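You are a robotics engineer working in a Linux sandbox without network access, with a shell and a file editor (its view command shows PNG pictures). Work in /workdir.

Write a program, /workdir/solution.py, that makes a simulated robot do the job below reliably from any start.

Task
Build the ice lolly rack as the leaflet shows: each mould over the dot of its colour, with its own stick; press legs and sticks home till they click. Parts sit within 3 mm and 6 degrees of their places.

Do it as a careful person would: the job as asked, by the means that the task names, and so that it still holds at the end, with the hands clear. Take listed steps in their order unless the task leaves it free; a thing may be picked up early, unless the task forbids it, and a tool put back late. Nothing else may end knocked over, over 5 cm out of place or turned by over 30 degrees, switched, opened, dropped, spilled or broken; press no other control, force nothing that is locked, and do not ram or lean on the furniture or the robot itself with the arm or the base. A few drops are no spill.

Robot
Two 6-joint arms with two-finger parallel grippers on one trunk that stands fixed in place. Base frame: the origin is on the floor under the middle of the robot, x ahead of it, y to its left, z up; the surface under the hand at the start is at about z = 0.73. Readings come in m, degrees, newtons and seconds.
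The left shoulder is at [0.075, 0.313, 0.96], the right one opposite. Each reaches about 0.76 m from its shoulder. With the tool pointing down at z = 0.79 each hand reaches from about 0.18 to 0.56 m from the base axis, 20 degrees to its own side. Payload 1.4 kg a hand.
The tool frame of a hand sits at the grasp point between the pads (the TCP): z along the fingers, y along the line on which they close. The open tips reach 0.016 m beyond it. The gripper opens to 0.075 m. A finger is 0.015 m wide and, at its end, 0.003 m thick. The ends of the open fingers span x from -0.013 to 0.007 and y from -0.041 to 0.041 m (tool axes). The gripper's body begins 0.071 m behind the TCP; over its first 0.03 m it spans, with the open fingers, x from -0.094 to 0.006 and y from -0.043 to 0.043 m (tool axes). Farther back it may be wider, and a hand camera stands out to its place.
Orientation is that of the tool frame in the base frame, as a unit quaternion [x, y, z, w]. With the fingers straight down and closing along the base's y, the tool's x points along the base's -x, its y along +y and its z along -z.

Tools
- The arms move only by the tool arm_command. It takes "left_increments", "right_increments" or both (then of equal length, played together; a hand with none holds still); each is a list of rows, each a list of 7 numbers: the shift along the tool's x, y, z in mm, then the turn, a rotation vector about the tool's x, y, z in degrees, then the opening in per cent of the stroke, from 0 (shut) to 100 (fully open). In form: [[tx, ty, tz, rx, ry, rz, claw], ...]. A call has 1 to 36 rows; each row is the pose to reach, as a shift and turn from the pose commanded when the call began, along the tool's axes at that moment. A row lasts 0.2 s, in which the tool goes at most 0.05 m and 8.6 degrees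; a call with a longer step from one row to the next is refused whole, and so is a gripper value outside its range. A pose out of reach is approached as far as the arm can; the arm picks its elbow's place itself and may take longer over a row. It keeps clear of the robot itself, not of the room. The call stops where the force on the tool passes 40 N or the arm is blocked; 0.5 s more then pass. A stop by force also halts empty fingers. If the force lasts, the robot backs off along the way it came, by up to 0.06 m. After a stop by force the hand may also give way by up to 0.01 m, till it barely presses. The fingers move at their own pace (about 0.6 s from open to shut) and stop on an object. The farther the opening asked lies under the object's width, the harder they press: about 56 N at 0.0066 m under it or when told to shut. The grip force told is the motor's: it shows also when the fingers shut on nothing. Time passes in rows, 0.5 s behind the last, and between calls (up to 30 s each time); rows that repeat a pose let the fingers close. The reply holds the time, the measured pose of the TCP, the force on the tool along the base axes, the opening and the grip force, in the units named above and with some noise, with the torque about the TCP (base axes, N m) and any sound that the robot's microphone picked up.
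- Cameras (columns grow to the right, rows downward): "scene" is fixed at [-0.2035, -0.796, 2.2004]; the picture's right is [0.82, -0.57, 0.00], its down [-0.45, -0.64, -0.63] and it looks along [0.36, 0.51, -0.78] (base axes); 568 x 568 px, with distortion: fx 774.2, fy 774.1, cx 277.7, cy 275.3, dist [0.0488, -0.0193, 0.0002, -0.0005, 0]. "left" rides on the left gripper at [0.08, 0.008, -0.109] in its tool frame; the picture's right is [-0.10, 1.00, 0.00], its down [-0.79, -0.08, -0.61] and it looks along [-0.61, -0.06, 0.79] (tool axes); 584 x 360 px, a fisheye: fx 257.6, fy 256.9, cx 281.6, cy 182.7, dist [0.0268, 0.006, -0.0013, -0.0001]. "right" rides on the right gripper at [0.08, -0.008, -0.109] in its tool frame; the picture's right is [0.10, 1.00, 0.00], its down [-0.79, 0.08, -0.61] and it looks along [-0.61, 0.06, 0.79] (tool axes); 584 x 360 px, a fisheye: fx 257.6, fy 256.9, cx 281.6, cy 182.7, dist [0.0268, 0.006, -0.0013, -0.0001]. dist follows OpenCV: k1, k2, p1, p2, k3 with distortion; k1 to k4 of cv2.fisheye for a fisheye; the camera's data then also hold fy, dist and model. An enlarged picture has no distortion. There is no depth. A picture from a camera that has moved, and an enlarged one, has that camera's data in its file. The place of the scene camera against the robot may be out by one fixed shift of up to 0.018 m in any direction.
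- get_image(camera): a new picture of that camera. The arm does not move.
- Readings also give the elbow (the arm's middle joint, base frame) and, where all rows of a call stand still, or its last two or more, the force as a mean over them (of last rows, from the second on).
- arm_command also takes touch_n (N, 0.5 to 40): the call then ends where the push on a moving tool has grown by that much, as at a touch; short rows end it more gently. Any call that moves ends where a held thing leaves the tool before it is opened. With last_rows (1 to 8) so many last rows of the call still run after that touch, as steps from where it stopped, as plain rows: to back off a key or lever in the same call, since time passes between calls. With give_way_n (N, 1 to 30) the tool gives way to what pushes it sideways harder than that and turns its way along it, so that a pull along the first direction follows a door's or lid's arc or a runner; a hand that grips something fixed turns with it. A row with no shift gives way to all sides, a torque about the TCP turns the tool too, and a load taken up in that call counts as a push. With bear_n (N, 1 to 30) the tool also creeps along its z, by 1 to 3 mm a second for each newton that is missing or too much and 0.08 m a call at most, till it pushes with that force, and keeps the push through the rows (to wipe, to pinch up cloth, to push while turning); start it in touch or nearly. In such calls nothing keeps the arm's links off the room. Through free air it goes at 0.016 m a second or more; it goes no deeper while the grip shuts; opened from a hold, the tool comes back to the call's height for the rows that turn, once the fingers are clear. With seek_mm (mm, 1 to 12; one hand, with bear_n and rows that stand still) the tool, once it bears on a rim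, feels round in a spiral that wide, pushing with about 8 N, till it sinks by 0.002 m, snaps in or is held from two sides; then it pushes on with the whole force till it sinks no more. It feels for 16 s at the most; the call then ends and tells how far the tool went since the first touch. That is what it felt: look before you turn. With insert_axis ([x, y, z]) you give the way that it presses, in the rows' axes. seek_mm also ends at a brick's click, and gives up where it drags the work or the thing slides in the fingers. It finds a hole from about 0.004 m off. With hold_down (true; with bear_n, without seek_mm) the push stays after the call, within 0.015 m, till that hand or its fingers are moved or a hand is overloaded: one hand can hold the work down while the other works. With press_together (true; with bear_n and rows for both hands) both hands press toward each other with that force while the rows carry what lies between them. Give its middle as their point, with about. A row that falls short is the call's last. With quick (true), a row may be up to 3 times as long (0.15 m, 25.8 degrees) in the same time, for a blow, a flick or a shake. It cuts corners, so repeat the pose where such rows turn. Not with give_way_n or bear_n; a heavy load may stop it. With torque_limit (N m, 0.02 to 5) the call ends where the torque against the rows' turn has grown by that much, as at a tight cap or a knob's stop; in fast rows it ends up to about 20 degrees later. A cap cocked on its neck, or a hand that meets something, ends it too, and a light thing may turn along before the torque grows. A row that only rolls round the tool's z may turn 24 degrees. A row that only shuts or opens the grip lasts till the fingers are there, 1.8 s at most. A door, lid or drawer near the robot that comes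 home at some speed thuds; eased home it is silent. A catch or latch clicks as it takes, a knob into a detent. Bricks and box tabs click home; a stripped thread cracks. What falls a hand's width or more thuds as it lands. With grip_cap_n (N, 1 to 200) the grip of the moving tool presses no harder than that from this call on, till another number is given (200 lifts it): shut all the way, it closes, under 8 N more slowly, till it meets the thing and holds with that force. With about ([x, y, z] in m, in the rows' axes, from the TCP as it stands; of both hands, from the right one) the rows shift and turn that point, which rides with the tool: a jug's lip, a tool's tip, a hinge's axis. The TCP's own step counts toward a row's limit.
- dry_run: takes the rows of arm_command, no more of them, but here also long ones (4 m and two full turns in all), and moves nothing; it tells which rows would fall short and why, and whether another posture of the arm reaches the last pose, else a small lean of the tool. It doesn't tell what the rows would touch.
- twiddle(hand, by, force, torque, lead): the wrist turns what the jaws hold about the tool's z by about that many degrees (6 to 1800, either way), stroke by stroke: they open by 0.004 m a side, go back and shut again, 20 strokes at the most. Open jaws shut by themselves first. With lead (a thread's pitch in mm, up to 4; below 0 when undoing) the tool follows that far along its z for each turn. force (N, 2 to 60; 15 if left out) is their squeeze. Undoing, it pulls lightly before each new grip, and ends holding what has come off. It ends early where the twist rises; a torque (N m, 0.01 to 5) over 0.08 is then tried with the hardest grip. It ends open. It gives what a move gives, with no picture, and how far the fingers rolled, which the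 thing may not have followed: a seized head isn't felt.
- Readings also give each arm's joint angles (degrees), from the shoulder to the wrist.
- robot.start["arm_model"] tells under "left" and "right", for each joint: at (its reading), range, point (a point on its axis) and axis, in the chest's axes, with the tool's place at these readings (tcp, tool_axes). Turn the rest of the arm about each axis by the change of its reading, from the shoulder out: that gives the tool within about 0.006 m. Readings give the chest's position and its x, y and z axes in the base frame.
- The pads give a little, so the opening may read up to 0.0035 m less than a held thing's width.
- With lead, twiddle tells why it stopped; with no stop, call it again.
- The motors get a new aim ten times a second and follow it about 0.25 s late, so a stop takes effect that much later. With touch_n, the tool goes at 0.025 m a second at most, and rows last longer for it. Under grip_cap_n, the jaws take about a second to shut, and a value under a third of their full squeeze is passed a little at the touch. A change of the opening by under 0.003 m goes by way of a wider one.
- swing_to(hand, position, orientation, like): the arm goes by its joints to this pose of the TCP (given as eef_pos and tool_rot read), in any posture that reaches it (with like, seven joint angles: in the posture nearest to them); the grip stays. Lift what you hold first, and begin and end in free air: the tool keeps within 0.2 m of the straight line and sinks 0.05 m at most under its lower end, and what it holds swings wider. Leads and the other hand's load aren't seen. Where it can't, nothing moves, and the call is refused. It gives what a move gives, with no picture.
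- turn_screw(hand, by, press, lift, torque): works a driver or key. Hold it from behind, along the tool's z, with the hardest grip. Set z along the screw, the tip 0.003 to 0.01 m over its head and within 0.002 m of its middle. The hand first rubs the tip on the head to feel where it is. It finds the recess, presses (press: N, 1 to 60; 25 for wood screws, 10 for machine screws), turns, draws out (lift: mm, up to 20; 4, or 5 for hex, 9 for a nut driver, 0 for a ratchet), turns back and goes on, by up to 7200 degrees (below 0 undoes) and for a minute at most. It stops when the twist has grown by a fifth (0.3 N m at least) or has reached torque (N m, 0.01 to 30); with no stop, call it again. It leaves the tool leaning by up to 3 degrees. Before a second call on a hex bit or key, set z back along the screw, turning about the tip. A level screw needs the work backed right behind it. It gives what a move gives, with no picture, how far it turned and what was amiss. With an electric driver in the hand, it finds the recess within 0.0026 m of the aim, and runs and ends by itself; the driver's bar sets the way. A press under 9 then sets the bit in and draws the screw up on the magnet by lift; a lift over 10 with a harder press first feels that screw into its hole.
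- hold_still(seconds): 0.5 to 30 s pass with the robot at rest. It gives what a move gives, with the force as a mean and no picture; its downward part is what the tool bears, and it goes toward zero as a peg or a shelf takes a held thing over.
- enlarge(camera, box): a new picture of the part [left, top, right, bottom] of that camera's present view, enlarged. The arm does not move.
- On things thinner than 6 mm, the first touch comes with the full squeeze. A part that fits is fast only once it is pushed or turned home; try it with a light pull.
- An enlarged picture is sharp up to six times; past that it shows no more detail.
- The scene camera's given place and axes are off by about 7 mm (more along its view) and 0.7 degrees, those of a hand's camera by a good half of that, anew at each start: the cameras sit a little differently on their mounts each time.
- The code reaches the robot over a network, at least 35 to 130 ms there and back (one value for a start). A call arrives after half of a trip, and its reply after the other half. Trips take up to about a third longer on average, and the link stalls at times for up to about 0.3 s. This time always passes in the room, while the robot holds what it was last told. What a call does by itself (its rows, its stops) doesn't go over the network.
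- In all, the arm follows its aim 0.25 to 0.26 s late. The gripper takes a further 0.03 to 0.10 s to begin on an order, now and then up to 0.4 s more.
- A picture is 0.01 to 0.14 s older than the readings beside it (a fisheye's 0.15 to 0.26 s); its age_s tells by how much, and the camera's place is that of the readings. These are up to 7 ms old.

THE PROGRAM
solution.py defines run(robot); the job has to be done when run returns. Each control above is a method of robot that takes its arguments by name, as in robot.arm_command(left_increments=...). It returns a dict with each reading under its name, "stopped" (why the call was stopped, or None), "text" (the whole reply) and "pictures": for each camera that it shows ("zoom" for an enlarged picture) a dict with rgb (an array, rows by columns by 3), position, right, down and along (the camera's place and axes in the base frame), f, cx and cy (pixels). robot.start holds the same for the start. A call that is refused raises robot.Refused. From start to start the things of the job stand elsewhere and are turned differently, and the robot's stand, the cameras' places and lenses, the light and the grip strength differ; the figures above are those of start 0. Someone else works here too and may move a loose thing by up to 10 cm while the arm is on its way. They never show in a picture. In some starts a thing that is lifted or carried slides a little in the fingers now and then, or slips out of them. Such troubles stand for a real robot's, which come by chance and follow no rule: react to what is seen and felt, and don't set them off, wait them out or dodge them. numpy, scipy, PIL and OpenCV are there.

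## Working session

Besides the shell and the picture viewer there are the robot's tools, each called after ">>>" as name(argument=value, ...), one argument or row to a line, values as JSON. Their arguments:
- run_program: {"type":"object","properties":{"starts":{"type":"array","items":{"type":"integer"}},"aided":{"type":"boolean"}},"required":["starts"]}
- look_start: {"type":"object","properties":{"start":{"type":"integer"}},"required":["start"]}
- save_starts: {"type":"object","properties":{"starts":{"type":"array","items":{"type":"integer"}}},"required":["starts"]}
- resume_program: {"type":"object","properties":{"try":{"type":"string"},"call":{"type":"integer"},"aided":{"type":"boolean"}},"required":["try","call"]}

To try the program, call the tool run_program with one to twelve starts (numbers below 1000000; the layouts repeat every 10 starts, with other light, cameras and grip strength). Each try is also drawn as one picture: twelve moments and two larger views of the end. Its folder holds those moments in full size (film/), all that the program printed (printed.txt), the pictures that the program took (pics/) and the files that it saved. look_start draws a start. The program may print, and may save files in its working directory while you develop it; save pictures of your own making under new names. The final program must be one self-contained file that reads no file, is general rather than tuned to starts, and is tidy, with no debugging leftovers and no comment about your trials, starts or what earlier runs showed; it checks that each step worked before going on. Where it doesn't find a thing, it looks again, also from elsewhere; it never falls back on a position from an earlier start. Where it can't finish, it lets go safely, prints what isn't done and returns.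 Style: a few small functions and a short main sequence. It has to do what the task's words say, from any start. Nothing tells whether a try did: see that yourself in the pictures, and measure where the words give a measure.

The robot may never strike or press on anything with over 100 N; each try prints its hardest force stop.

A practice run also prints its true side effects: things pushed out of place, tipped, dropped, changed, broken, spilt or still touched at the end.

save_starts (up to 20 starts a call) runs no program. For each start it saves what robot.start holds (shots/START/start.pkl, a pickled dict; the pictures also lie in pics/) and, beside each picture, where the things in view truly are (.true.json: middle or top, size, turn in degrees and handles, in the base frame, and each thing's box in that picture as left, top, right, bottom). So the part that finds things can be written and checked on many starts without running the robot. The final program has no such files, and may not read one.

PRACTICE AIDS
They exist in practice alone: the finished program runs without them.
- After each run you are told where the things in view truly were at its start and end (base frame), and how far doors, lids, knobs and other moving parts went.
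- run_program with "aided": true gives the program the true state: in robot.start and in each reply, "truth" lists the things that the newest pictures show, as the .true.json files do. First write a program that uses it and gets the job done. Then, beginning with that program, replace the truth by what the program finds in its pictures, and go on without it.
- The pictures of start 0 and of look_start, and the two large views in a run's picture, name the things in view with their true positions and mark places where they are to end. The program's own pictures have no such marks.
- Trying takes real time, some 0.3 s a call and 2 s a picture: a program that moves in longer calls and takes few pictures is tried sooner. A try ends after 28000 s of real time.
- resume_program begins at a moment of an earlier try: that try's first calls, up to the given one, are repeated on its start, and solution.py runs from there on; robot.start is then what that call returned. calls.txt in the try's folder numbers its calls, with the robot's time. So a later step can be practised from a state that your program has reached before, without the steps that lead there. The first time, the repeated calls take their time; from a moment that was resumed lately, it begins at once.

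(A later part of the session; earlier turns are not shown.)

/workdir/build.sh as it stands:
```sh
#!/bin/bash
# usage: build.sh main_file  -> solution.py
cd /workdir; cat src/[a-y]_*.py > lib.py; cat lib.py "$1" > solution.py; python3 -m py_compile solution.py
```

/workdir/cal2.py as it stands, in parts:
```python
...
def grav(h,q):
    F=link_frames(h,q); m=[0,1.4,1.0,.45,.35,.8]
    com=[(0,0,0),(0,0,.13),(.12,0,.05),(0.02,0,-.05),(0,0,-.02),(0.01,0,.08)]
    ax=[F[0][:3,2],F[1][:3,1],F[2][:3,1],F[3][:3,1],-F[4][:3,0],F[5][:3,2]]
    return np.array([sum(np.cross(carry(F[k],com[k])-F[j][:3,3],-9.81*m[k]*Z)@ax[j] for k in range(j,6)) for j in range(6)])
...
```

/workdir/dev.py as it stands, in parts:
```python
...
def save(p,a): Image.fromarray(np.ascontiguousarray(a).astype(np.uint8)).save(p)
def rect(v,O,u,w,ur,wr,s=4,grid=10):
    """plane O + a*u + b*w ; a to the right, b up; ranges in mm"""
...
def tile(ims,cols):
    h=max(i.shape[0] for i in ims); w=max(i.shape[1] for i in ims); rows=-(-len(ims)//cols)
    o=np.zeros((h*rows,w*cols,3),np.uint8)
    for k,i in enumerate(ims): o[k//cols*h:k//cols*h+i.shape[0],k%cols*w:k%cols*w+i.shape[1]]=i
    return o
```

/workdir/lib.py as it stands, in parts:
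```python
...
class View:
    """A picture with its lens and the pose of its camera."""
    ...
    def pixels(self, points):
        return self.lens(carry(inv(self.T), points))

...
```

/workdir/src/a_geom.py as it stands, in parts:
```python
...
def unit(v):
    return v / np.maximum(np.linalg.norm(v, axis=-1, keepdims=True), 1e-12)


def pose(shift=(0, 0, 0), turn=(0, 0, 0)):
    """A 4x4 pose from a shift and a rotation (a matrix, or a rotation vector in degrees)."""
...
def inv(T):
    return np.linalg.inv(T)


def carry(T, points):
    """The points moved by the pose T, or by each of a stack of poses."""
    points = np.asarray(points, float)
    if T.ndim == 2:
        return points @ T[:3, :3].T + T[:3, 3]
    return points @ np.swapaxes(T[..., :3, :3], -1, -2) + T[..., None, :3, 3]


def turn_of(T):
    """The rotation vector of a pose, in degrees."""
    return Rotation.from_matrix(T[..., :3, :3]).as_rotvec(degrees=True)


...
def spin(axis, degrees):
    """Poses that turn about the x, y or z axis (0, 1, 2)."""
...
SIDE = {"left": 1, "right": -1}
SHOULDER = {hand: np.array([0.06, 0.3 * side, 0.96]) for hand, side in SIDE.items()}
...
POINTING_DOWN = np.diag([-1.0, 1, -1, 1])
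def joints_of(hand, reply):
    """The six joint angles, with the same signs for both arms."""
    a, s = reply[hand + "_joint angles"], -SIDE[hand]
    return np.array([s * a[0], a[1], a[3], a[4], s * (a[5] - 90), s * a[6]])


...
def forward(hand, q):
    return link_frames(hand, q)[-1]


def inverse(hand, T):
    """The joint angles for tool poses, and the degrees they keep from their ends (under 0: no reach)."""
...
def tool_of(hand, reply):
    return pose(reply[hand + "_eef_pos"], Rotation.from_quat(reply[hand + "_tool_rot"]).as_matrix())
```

View /workdir/v/a.png

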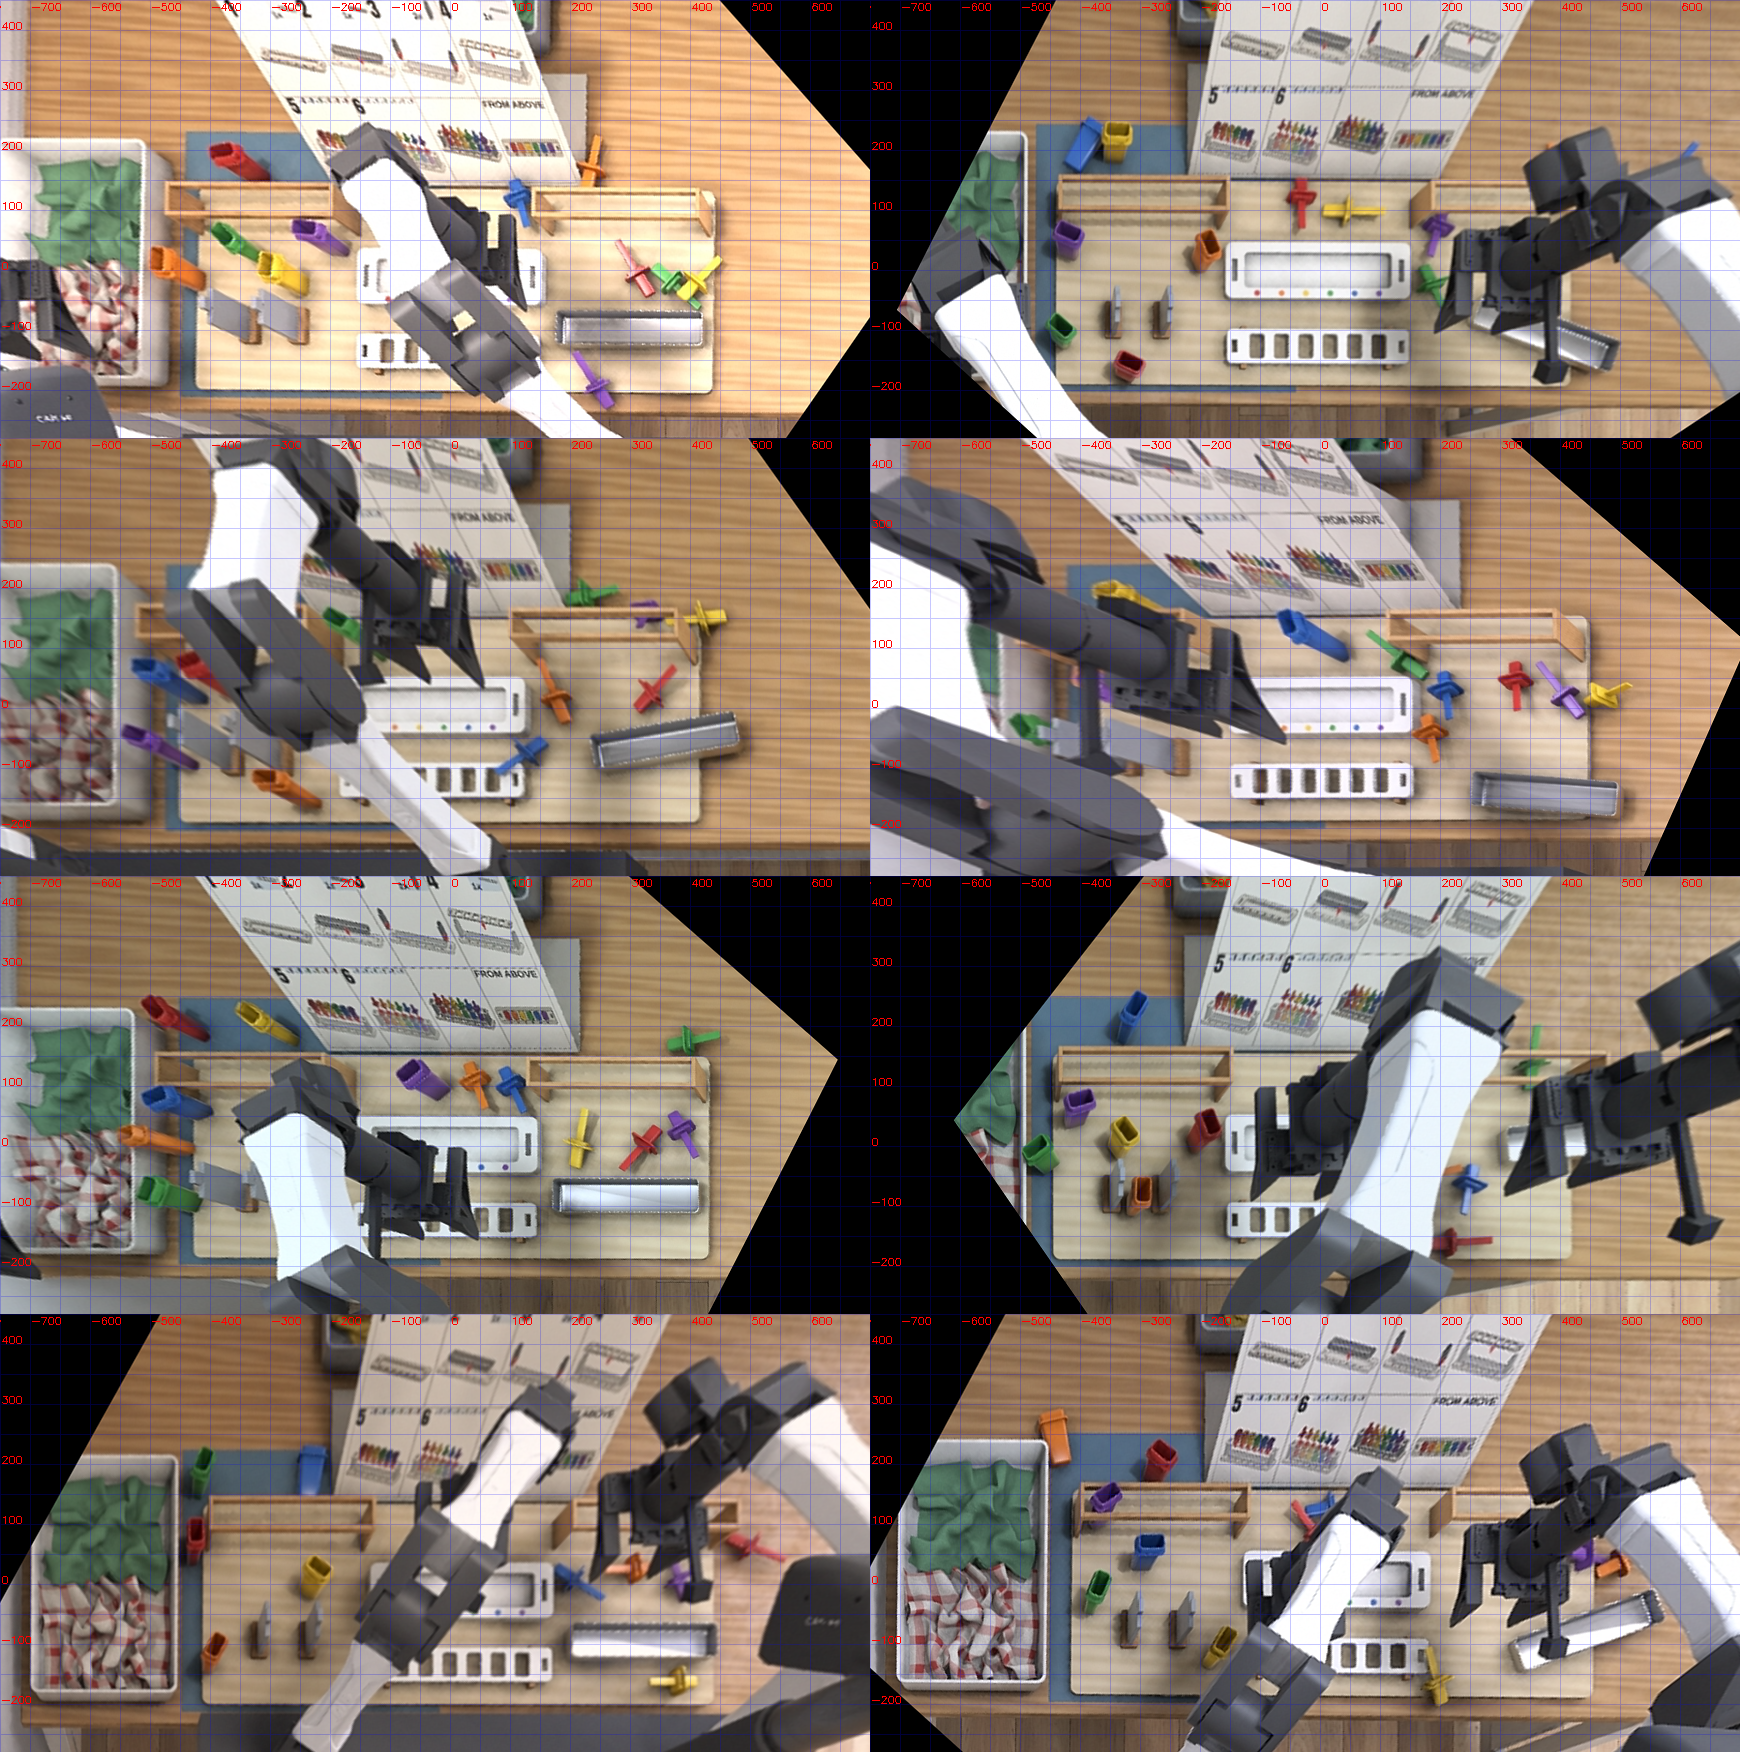

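```bash
cd /workdir; cat > cal3.py <<'E'
from dev import *
from scipy.optimize import least_squares
res=pickle.load(open(sys.argv[1],'rb'))
exec(open('cal2.py').read().split("res=pickle")[1].split('\n',1)[1].split('for h in SIDE')[0])
for h in SIDE:
    R=[d for d in res if d[0]==h and np.linalg.norm((d[3]-d[2])[:3,3])<.03]
    Cs=np.array([inv(tool_of(h,d[1]))@d[2] for d in R]); C=pose(Cs[:,:3,3].mean(0),Rotation.from_matrix(Cs[:,:3,:3]).mean().as_matrix())
    print(C[:3,3]*1e3,turn_of(C),Cs[:,:3,3].std(0)*1e3,turn_of(inv(C)@Cs).std(0))
    for mode in ('joints','tool','pic','mix'):
        Q=[{'joints':joints_of(h,d[1]),'tool':inverse(h,tool_of(h,d[1]))[0],'pic':inverse(h,d[2]@inv(C))[0],'mix':(joints_of(h,d[1])+inverse(h,tool_of(h,d[1]))[0])/2}[mode] for d in R]
        G=[grav(h,q) for q in Q]; n=22
        def f(x):
            o=[]
            for q,g,d in zip(Q,G,R):
                qq=q+x[:6]+np.r_[0,x[12:16],0]*g
                S=pose(SHOULDER[h]); M=S@pose(x[16:19]/1e3,x[19:22])@inv(S)@forward(h,qq)@pose(x[6:9]/1e3,x[9:12])
                E=inv(M)@d[3]@inv(C); o.append(np.r_[E[:3,3]*1e3,turn_of(E)*4])
            return np.r_[np.ravel(o),x[:n]*.05]
        s=least_squares(f,np.zeros(n)); e=s.fun[:-n].reshape(-1,6)
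        print(h,mode,'rms',e.std(0)/[1,1,1,4,4,4],'\n   ',s.x)
E
python3 cal3.py runs/004_start6/log_fit.pkl
```

```text
[  79.57    7.89 -109.07] [-28.5  -31.41  91.79] [0.3  0.6  0.22] [0.05 0.07 0.05]
left joints rms [0.59 0.42 0.25 0.05 0.08 0.1 ] 
    [-0.24 -0.06  0.18 -1.71 -2.43  0.94 -5.87  0.9   0.2   0.15 -0.12  0.25  0.04 -0.01  0.39  0.69 -7.68 -4.09 -0.33 -0.18 -0.6  -0.24]
left tool rms [0.58 0.44 0.25 0.08 0.08 0.09] 
    [-0.26 -0.1  -0.01 -1.7  -2.45  0.93 -5.96  0.93  0.32  0.15 -0.13  0.21  0.05  0.03  0.38  0.73 -7.43 -3.95 -0.18 -0.22 -0.59 -0.26]
left pic rms [0.56 0.45 0.29 0.06 0.07 0.09] 
    [-0.24 -0.13  0.15 -1.67 -2.4   0.98 -6.57  1.02  0.31  0.13 -0.18  0.2   0.05  0.01  0.41  0.79 -8.29 -4.14 -0.35 -0.23 -0.56 -0.24]
left mix rms [0.57 0.42 0.23 0.06 0.07 0.09] 
    [-0.24 -0.08  0.08 -1.71 -2.44  0.94 -5.92  0.91  0.26  0.15 -0.13  0.23  0.05  0.01  0.39  0.71 -7.55 -4.02 -0.25 -0.2  -0.59 -0.25]
[  79.92   -8.12 -109.84] [-30.59 -27.78  81.08] [0.31 0.49 0.2 ] [0.05 0.06 0.06]
right joints rms [0.41 0.24 0.26 0.05 0.05 0.07] 
    [ 0.28 -0.62  0.9  -0.44  2.2  -1.36 -2.17 -0.06 -1.98 -0.26 -0.22 -1.31  0.06  0.02  0.46  0.52  1.58  5.47 -1.44  0.   -0.88  0.28]
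right tool rms [0.38 0.26 0.19 0.08 0.05 0.08] 
    [ 0.29 -0.37  0.96 -0.52  2.22 -1.37 -2.23 -0.09 -1.5  -0.24 -0.22 -1.3   0.05  0.01  0.49  0.66  1.38  5.27 -0.69  0.14 -0.93  0.29]
right pic rms [0.38 0.29 0.23 0.05 0.03 0.07] 
    [ 0.31 -0.44  1.01 -0.38  2.22 -1.44 -2.61 -0.33 -2.19 -0.23 -0.26 -1.19  0.05 -0.02  0.48  0.68  1.04  5.29 -1.82  0.11 -0.85  0.31]
right mix rms [0.39 0.24 0.21 0.06 0.04 0.07] 
    [ 0.28 -0.5   0.94 -0.48  2.21 -1.37 -2.2  -0.08 -1.74 -0.25 -0.22 -1.3   0.05  0.01  0.48  0.59  1.48  5.37 -1.07  0.07 -0.91  0.28]
```

```bash
cd /workdir; cat > exp/e2.py <<'E'

import pickle, os, time
def run(robot):
    t0=time.time()
    np.set_printoptions(precision=2,suppress=True,linewidth=170)
    truth=robot.start['truth']
    plate=[t for t in truth if t['name']=='rack plate'][0]['centre']
    c=np.array([plate[0]+0.06,plate[1],0.755])
    rng=np.random.default_rng(1); log=[]; extra=[]
    def swing(h,T):
        return robot.swing_to(hand=h,position=T[:3,3].tolist(),orientation=Rotation.from_matrix(T[:3,:3]).as_quat().tolist())
    def zoom(h,pic,p,rad):
        v=View(pic); px=v.pixels(p); w=v.f[0]*rad/np.linalg.norm(p-v.T[:3,3])
        b=np.r_[px-w,px+w].clip(0,np.tile(v.size,2)); return robot.enlarge(camera=h,box=[int(x) for x in b])['pictures']['zoom']
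    home=lambda h: swing(h,pose([.2,.42*SIDE[h],1.03])@POINTING_DOWN)
    home('left')
    for h in ('right','left'):
        n=0
        while n<12:
            T=pose(c+[rng.uniform(-.02,.1),rng.uniform(-.16,.16),rng.uniform(.15,.25)])@spin(0,rng.uniform(-35,35))@spin(1,rng.uniform(-30,25))@spin(2,rng.uniform(-130,130))@POINTING_DOWN
            q,m=inverse(h,T)
            cam=carry(T,[.08,0,-.109]); al=T[:3,:3]@[-.61,0,.79]
            if m<8 or unit(c-cam)@al<0.93 or carry(T,[[-.1,0,-.07]])[0,0]>c[0]+.17 or (c-cam)@T[:3,:3]@[-.79,0,-.61]>0 or cam[0]<.2: continue
            try: r=swing(h,T)
            except robot.Refused as e: print('refused',e); continue
            n+=1
            r=robot.hold_still(seconds=0.5)
            b=robot.enlarge(camera=h,box=[130,0,430,240])
            log.append((h,T,r,None,b['pictures']['zoom']))
        swing(h,pose(c+[.0,.1*SIDE[h],.17])@POINTING_DOWN)
        for o in (100,60,30,0):
            r=robot.arm_command(**{h+'_increments':[[0,0,0,0,0,0,o]]*5})
            extra.append(('finger',h,r,[robot.get_image(camera=h)['pictures'][h],robot.enlarge(camera=h,box=[160,110,400,330])['pictures']['zoom']]))
        robot.arm_command(**{h+'_increments':[[0,0,0,0,0,0,100]]*3})
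        targets={'right':[('stick',[.446,-.383,.758],.065),('stick2',[.363,-.449,.758],.065),('pan',[.237,-.3,.755],.07)],'left':[('mould',[.389,.191,.781],.06),('leg',[.275,.195,.791],.065)]}[h]
        for name,p,rad in targets:
            p=np.array(p); dirs=[]; 
            for k in range(20000):
                T=pose(p+[rng.uniform(-.2,.2),rng.uniform(-.2,.2),0])@spin(2,rng.uniform(-180,180))@spin(1,rng.uniform(-20,65))@spin(2,rng.uniform(-180,180))@POINTING_DOWN
                d=T[:3,:3]@unit(np.array([-.3,0,1])); cam=p-d*rng.uniform(.22,.3); T[:3,3]=cam-T[:3,:3]@[.08,0,-.109]
                pts=carry(T,[[0,.04,.02],[0,-.04,.02],[.1,0,-.1],[-.1,.04,-.07],[-.1,-.04,-.07],[-.04,0,-.2]])
                if inverse(h,T)[1]<8 or pts[:,2].min()<.87 or pts[:,0].min()<.2 or (pts[:,0].max()>c[0]+.19 and np.abs(pts[:,1]-c[1]).min()<.28) or any(d@e>.9 for e in dirs): continue
                if len(dirs)<3 and d[2]<-.7: continue
                try: swing(h,T)
                except robot.Refused as e: print('refused',e); continue
                dirs.append(d); r=robot.hold_still(seconds=0.5); f=robot.get_image(camera=h)['pictures'][h]
                extra.append((name,h,r,[f,zoom(h,f,p,rad*1.2)]))
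                if len(dirs)==6: break
        home(h)
    # the right gripper from the scene camera
    S=robot.start['pictures']['scene']; sv=View(S)
    extra.append(('scenebase','scene',None,[robot.get_image(camera='scene')['pictures']['scene'],zoom('scene',S,c+[.06,0,0],.2)]))
    p=np.array([.33,-.42,1.0]); d=unit(p+[0,0,.06]-sv.T[:3,3]); az=np.degrees(np.arctan2(d[1],d[0]))
    for o,T in [(100,pose(p)@spin(2,az+a)@POINTING_DOWN) for a in (-180,-135,-90,-45,0,30)]+[(0,pose(p)@spin(2,az+a)@POINTING_DOWN) for a in (0,-90)]+[(100,pose(p+[.1,-.1,.1])@spin(2,az-90)@spin(0,-55)@spin(1,-30)@POINTING_DOWN)]:
        if inverse('right',T)[1]<2: print('no'); continue
        swing('right',T); r=robot.arm_command(right_increments=[[0,0,0,0,0,0,o]]*5)
        extra.append(('gripper','right',r,[zoom('scene',S,carry(T,[0,0,-.11]),.17),zoom('scene',S,carry(T,[-.03,0,-.03]),.08)]))
    pickle.dump(log,open('log.pkl','wb')); pickle.dump(extra,open('extra.pkl','wb')); print(time.time()-t0)
E
./build.sh exp/e2.py
```

```text
(no output)
```

>>> run_program(
  starts=[9],
  aided=true,
)

```text
start 9: the program ran to its end; ended at 152 s after 201 calls; force stops 0; side effects: none; picture: runs/005_start9/film.png
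truly, at the start (base frame, m): drip pan middle [0.237, -0.392, 0.752], turned -90.0 degrees; rack plate middle [0.23, -0.06, 0.756], turned -90.0 degrees; lolly mould middle [0.401, 0.353, 0.781], turned 35.0 degrees; lolly mould middle [0.389, 0.191, 0.781], turned 46.0 degrees; lolly mould middle [0.502, 0.365, 0.782], turned 48.0 degrees; lolly mould middle [0.311, 0.131, 0.781], turned 169.0 degrees; lolly mould middle [0.526, 0.199, 0.77], turned -159.0 degrees; lolly mould middle [0.326, 0.354, 0.781], turned 147.0 degrees; rack leg middle [0.275, 0.275, 0.791], turned -90.0 degrees; rack leg middle [0.275, 0.195, 0.791], turned -90.0 degrees; lolly stick middle [0.445, 0.0, 0.758], turned 49.0 degrees; lolly stick middle [0.54, -0.41, 0.743], turned 150.0 degrees; lolly stick middle [0.451, -0.175, 0.758], turned 147.0 degrees; lolly stick middle [0.446, -0.383, 0.758], turned -9.0 degrees; lolly stick middle [0.302, -0.276, 0.758], turned -63.0 degrees; lolly stick middle [0.363, -0.449, 0.758], turned -33.0 degrees
truly, at the end (base frame, m): drip pan middle [0.237, -0.392, 0.752], turned -90.0 degrees; rack plate middle [0.23, -0.06, 0.756], turned -90.0 degrees; lolly mould middle [0.401, 0.353, 0.781], turned 35.0 degrees; lolly mould middle [0.389, 0.191, 0.781], turned 46.0 degrees; lolly mould middle [0.502, 0.365, 0.782], turned 48.0 degrees; lolly mould middle [0.311, 0.131, 0.781], turned 169.0 degrees; lolly mould middle [0.526, 0.199, 0.77], turned -159.0 degrees; lolly mould middle [0.326, 0.354, 0.781], turned 147.0 degrees; rack leg middle [0.275, 0.275, 0.791], turned -90.0 degrees; rack leg middle [0.275, 0.195, 0.791], turned -90.0 degrees; lolly stick middle [0.445, 0.0, 0.758], turned 49.0 degrees; lolly stick middle [0.54, -0.41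, 0.743], turned 150.0 degrees; lolly stick middle [0.451, -0.175, 0.758], turned 147.0 degrees; lolly stick middle [0.446, -0.383, 0.758], turned -9.0 degrees; lolly stick middle [0.302, -0.276, 0.758], turned -63.0 degrees; lolly stick middle [0.363, -0.449, 0.758], turned -33.0 degrees
253.23603105545044
```

```bash
cd /workdir; python3 cal1.py runs/005_start9/log.pkl .23 -.06 | head -2;  python3 cal3.py runs/005_start9/log_fit.pkl | grep -A1 mix
```

```text
24 24 [np.float64(0.16), np.float64(0.1), np.float64(0.2), np.float64(0.18), np.float64(0.18), np.float64(0.13), np.float64(0.18), np.float64(0.1), np.float64(0.15), np.float64(0.15), np.float64(0.1), np.float64(0.11), np.float64(0.11), np.float64(0.1), np.float64(0.14), np.float64(0.16), np.float64(0.13), np.float64(0.15), np.float64(0.11), np.float64(0.15), np.float64(0.19), np.float64(0.12), np.float64(0.11), np.float64(0.15)]
{'pw': 56.0, 'pl': 298.0, 'pr': 8.63, 'hw': 25.11, 'hl': 40.53, 'sw': 9.7, 'sl': 21.17, 'sy': 136.99, 'bw': 91.63, 'bl': 303.56, 'br': 12.48, 'rw': 58.58, 'rl': 242.38, 'rr': 7.71, 'tw': 9.21, 'tl': 37.0, 'bz': 758.82, 'bx': 124.81, 'dx': -37.87, 'dr': 4.77, 'grow': 0.0}
left mix rms [0.27 0.28 0.18 0.09 0.04 0.05] 
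    [ 0.44  0.42  0.47  2.53  2.33 -0.41  2.72 -0.68 -3.8   0.08  0.13  0.12  0.04 -0.05  0.6   0.97  8.53  0.71 -4.43 -0.06 -1.77  0.44]
--
right mix rms [0.42 0.48 0.16 0.05 0.05 0.1 ] 
    [-0.24  0.97 -0.79  2.34 -1.01 -2.36  4.2  -0.03 -6.73  0.17 -0.19 -2.34  0.01  0.16  0.6   1.14  8.39  1.4  -1.89  0.22 -1.62 -0.24]
```

```bash
cd /workdir; cat > devcal.py <<'E'
from dev import *
from scipy.optimize import least_squares
exec(open('cal2.py').read().split("res=pickle")[1].split('\n',1)[1].split('for h in SIDE')[0])
def calib(path):
    res=pickle.load(open(path,'rb')); out={}
    for h in SIDE:
        R=[d for d in res if d[0]==h and np.linalg.norm((d[3]-d[2])[:3,3])<.03]
        Cs=np.array([inv(tool_of(h,d[1]))@d[2] for d in R]); C=pose(Cs[:,:3,3].mean(0),Rotation.from_matrix(Cs[:,:3,:3]).mean().as_matrix())
        def real(x,r,h=h):
            q=(joints_of(h,r)+inverse(h,tool_of(h,r))[0])/2; S=pose(SHOULDER[h])
            return S@pose(x[16:19]/1e3,x[19:22])@inv(S)@forward(h,q+x[:6]+np.r_[0,x[12:16],0]*grav(h,q))@pose(x[6:9]/1e3,x[9:12])
        def f(x):
            o=[]
            for d in R:
                E=inv(real(x,d[1]))@d[3]@inv(C); o.append(np.r_[E[:3,3]*1e3,turn_of(E)*4])
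            return np.r_[np.ravel(o),x*.05]
        x=least_squares(f,np.zeros(22)).x; out[h]=(lambda r,x=x,real=real,C=C: real(x,r)@C, C, x)
    return out
E
python3 -c "
from dev import *
ex=pickle.load(open('runs/005_start9/extra.pkl','rb'))
print([(e[0],e[1]) for e in ex])
save('v/a.png',tile([e[3][1]['rgb'] for e in ex if e[0] in('stick','stick2')][:12],4))
save('v/b.png',tile([e[3][1]['rgb'] for e in ex if e[0] in('mould','leg')][:12],4))
save('v/c.png',tile([e[3][0]['rgb'] for e in ex if e[0] in('gripper',)][:9],3))
save('v/d.png',tile([e[3][1]['rgb'] for e in ex if e[0] in('finger','pan')][:12],4))
"
```

```text
[('finger', 'right'), ('finger', 'right'), ('finger', 'right'), ('finger', 'right'), ('stick', 'right'), ('stick', 'right'), ('stick2', 'right'), ('stick2', 'right'), ('stick2', 'right'), ('stick2', 'right'), ('stick2', 'right'), ('stick2', 'right'), ('finger', 'left'), ('finger', 'left'), ('finger', 'left'), ('finger', 'left'), ('mould', 'left'), ('mould', 'left'), ('mould', 'left'), ('mould', 'left'), ('mould', 'left'), ('mould', 'left'), ('leg', 'left'), ('scenebase', 'scene'), ('gripper', 'right'), ('gripper', 'right'), ('gripper', 'right'), ('gripper', 'right'), ('gripper', 'right'), ('gripper', 'right'), ('gripper', 'right'), ('gripper', 'right'), ('gripper', 'right')]
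```

View /workdir/v/a.png

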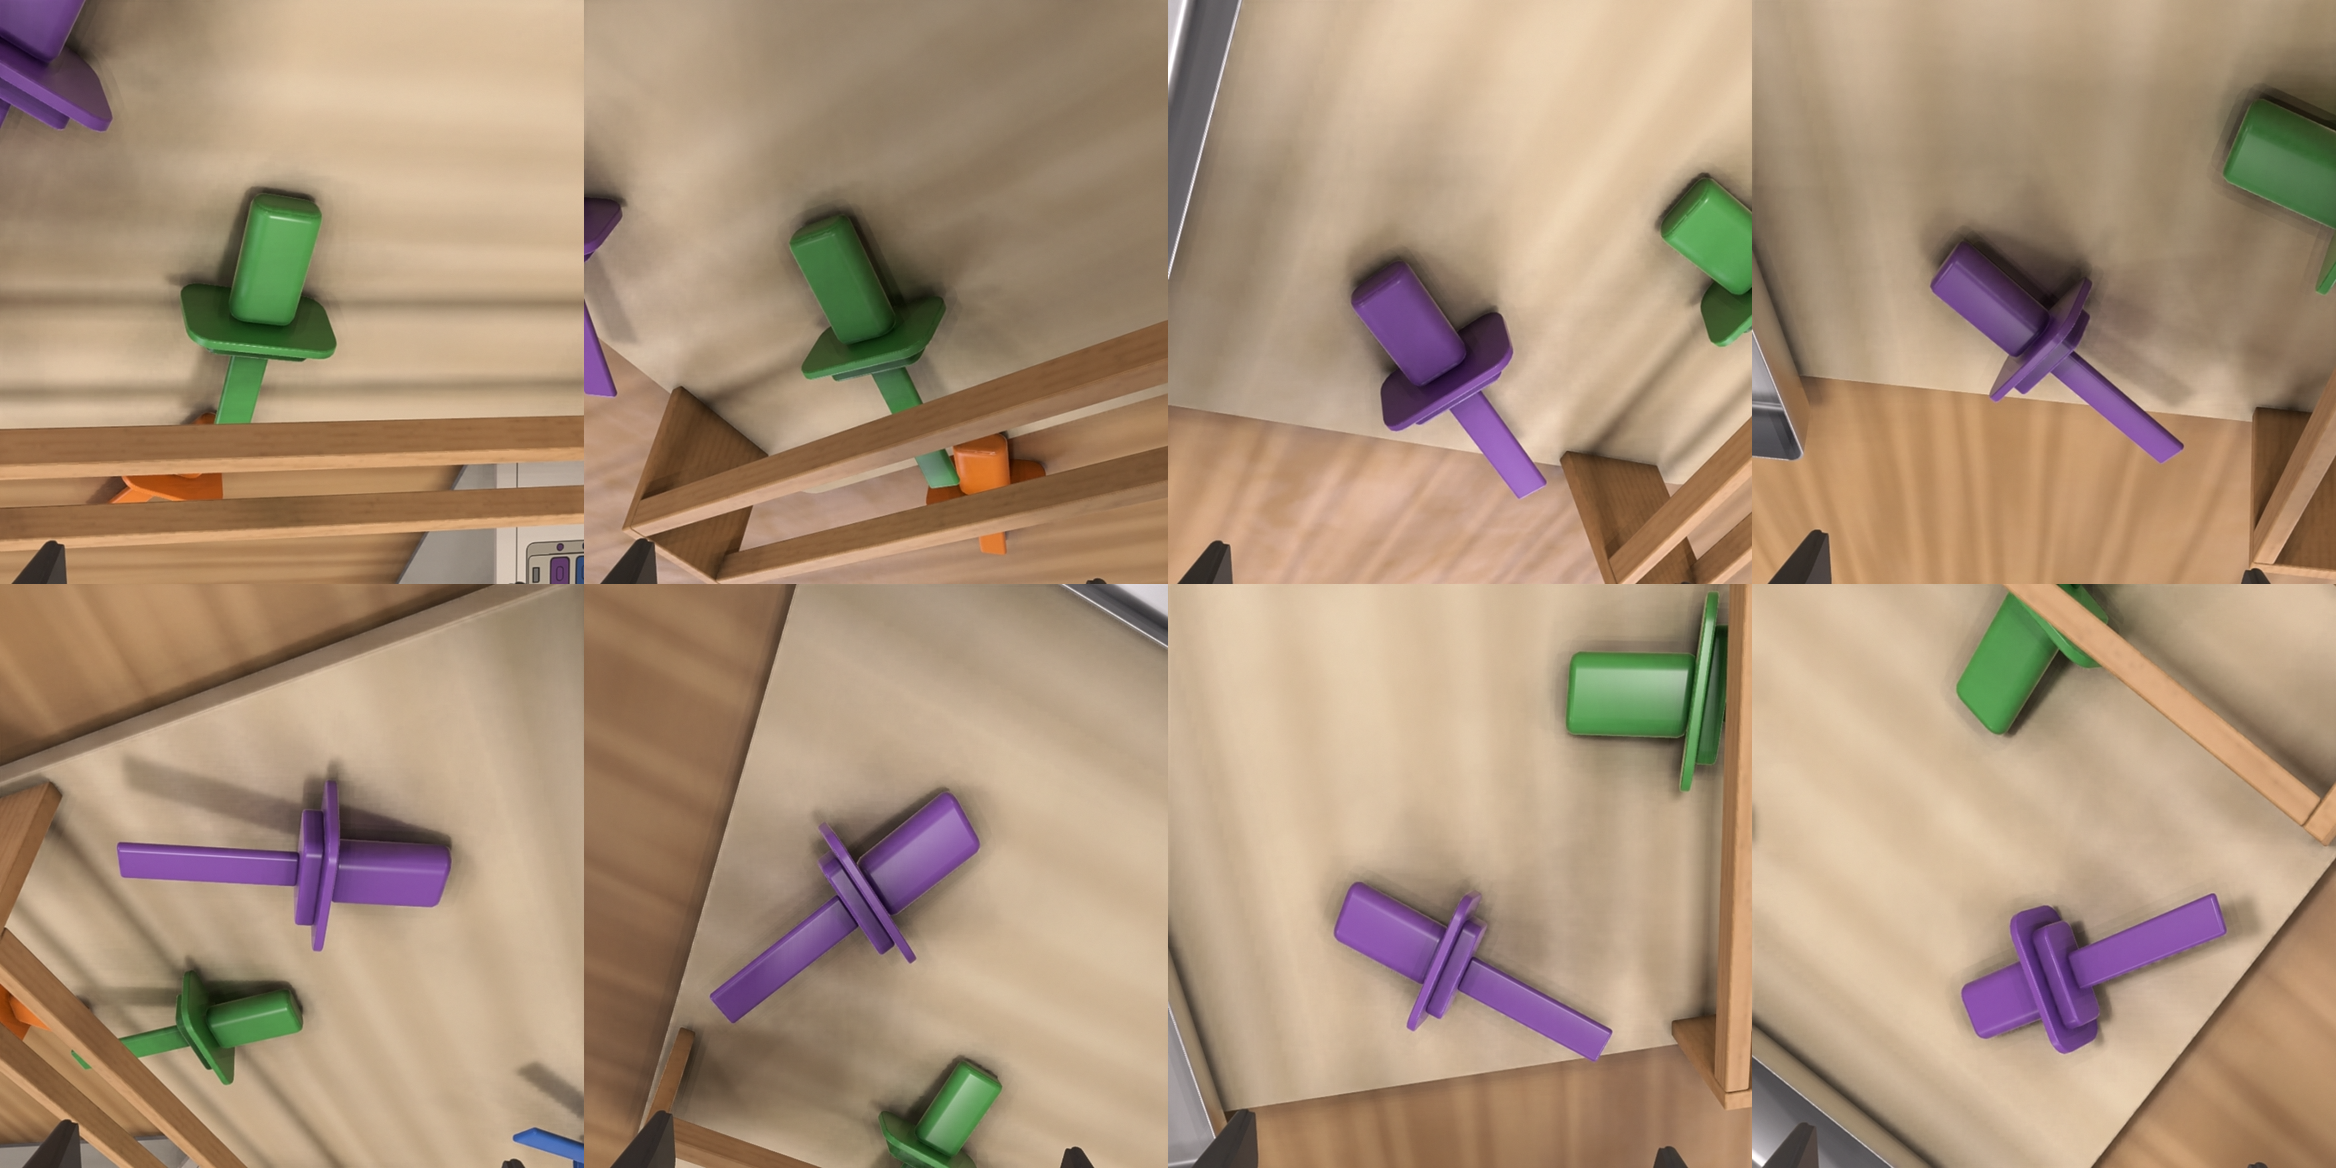

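View /workdir/v/b.png

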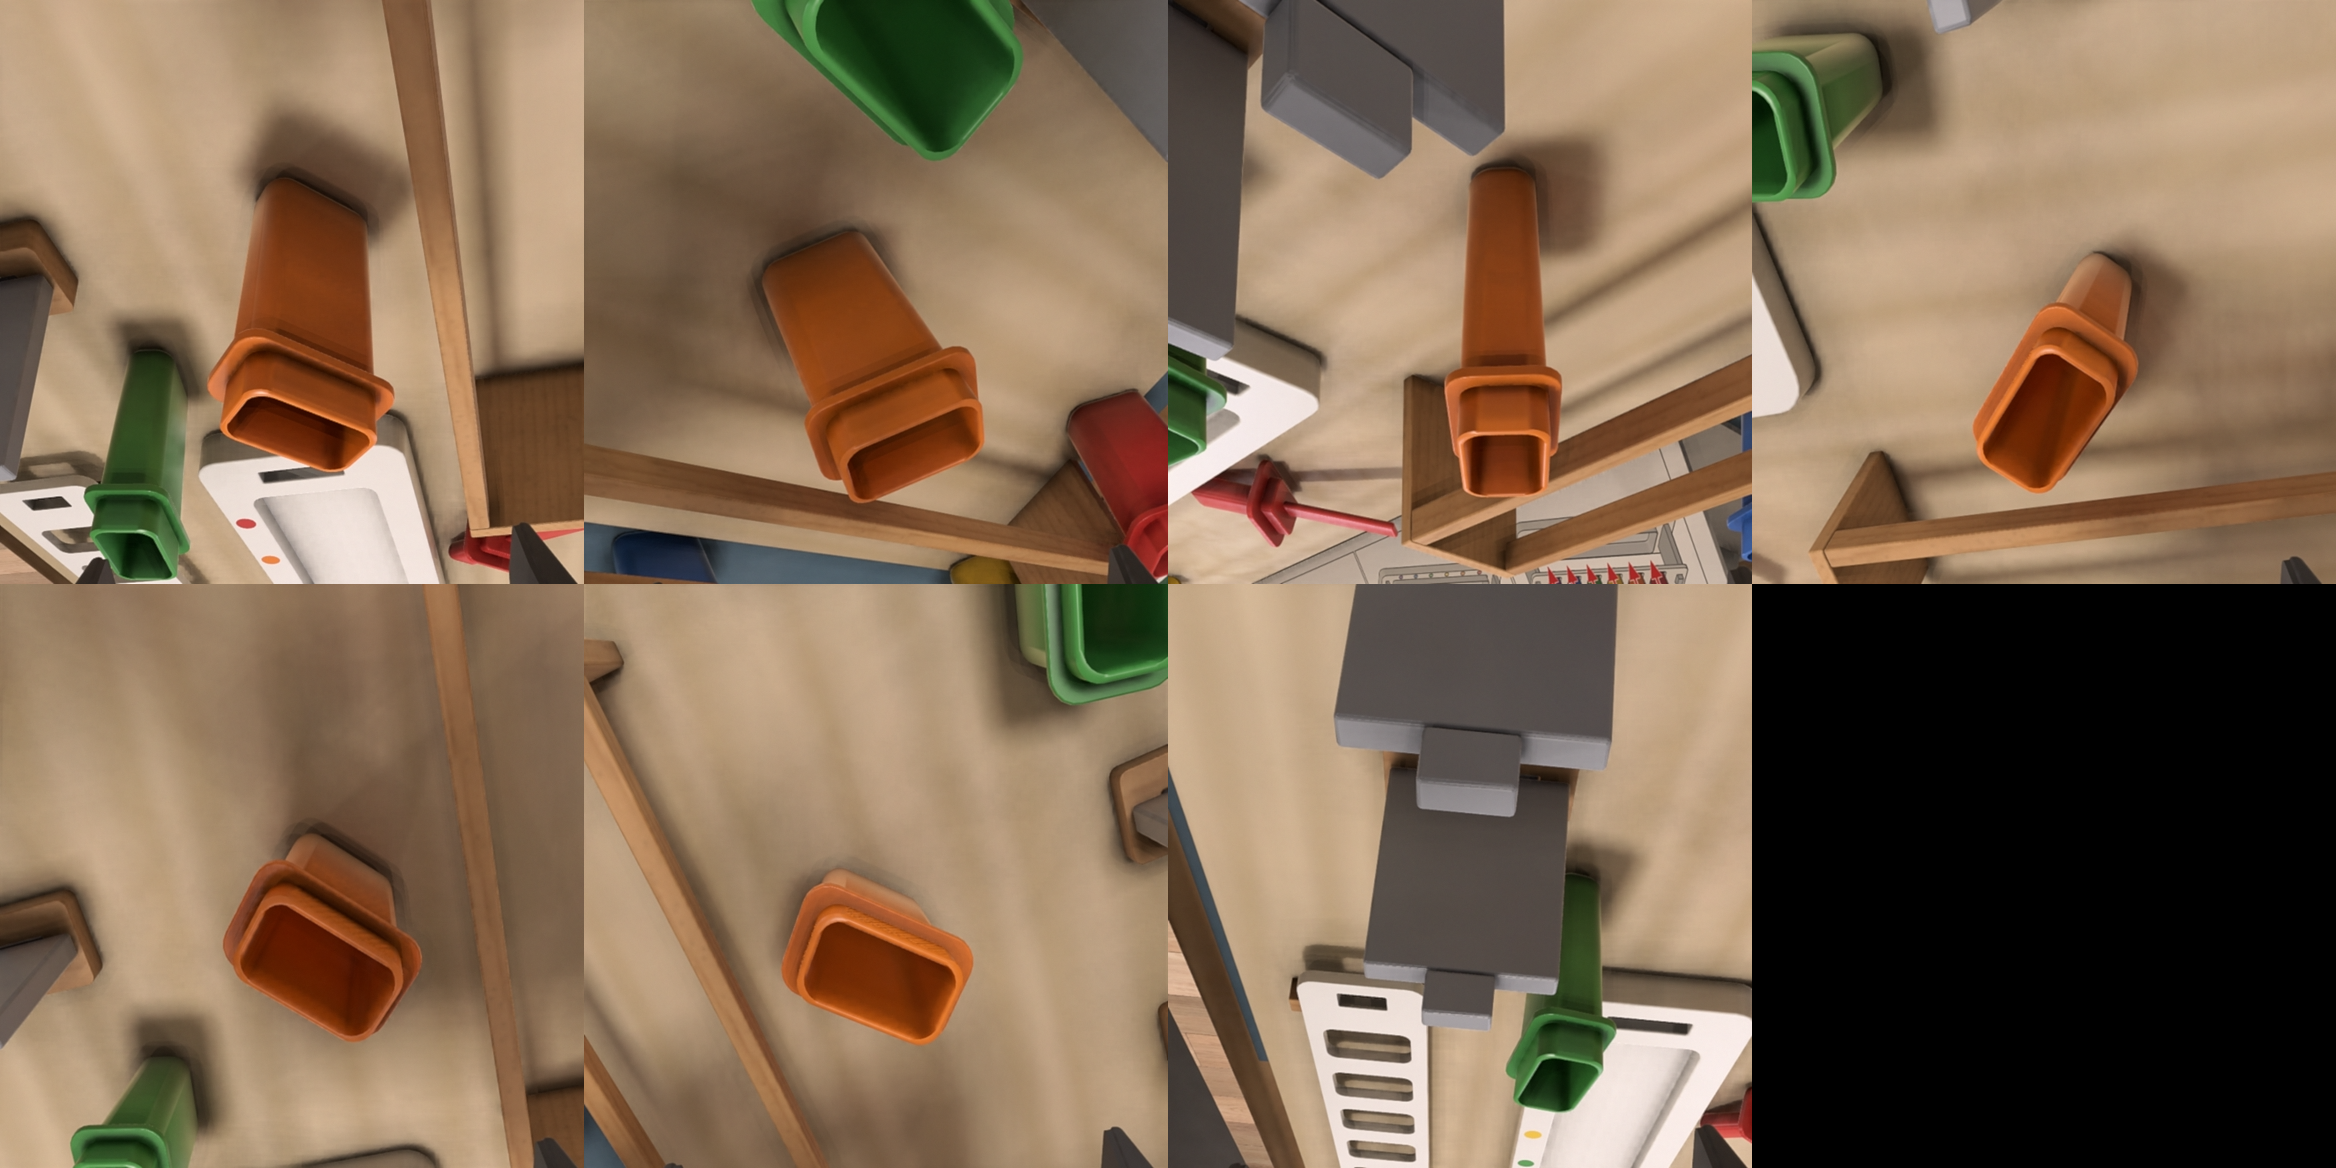

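```bash
cd /workdir; cat > t3.py <<'E'
from devcal import *
cal=calib('runs/005_start9/log_fit.pkl')
ex=pickle.load(open('runs/005_start9/extra.pkl','rb'))
G=[e for e in ex if e[0]=='gripper']
def tool(e):
    f,C,x=cal['right']; return f(e[2])@inv(C)@inv(pose(x[6:9]/1e3*[1,1,0],x[9:12]*[1,1,0]))
ims=[]
for k in (2,4):
    e=G[k]; T=tool(e); v=View(e[3][0]); eye=carry(inv(T),v.T[:3,3]); print(eye)
    u=T[:3,0] if k==2 else T[:3,1]
    ims.append(rect(v,T[:3,3],u,-T[:3,2],(-150,150),(-40,290),2.6,10))
save('v/c.png',tile(ims,2))
save('v/d.png',tile([e[3][1]['rgb'] for e in ex if e[0] in('finger',) and e[1]=='right'][::3]+[[e for e in ex if e[0]=='finger'][4][3][1]['rgb']],3))
E
python3 t3.py
```

```text
[ 0.04 -0.63 -0.07]
[ 0.63  0.04 -0.07]
```

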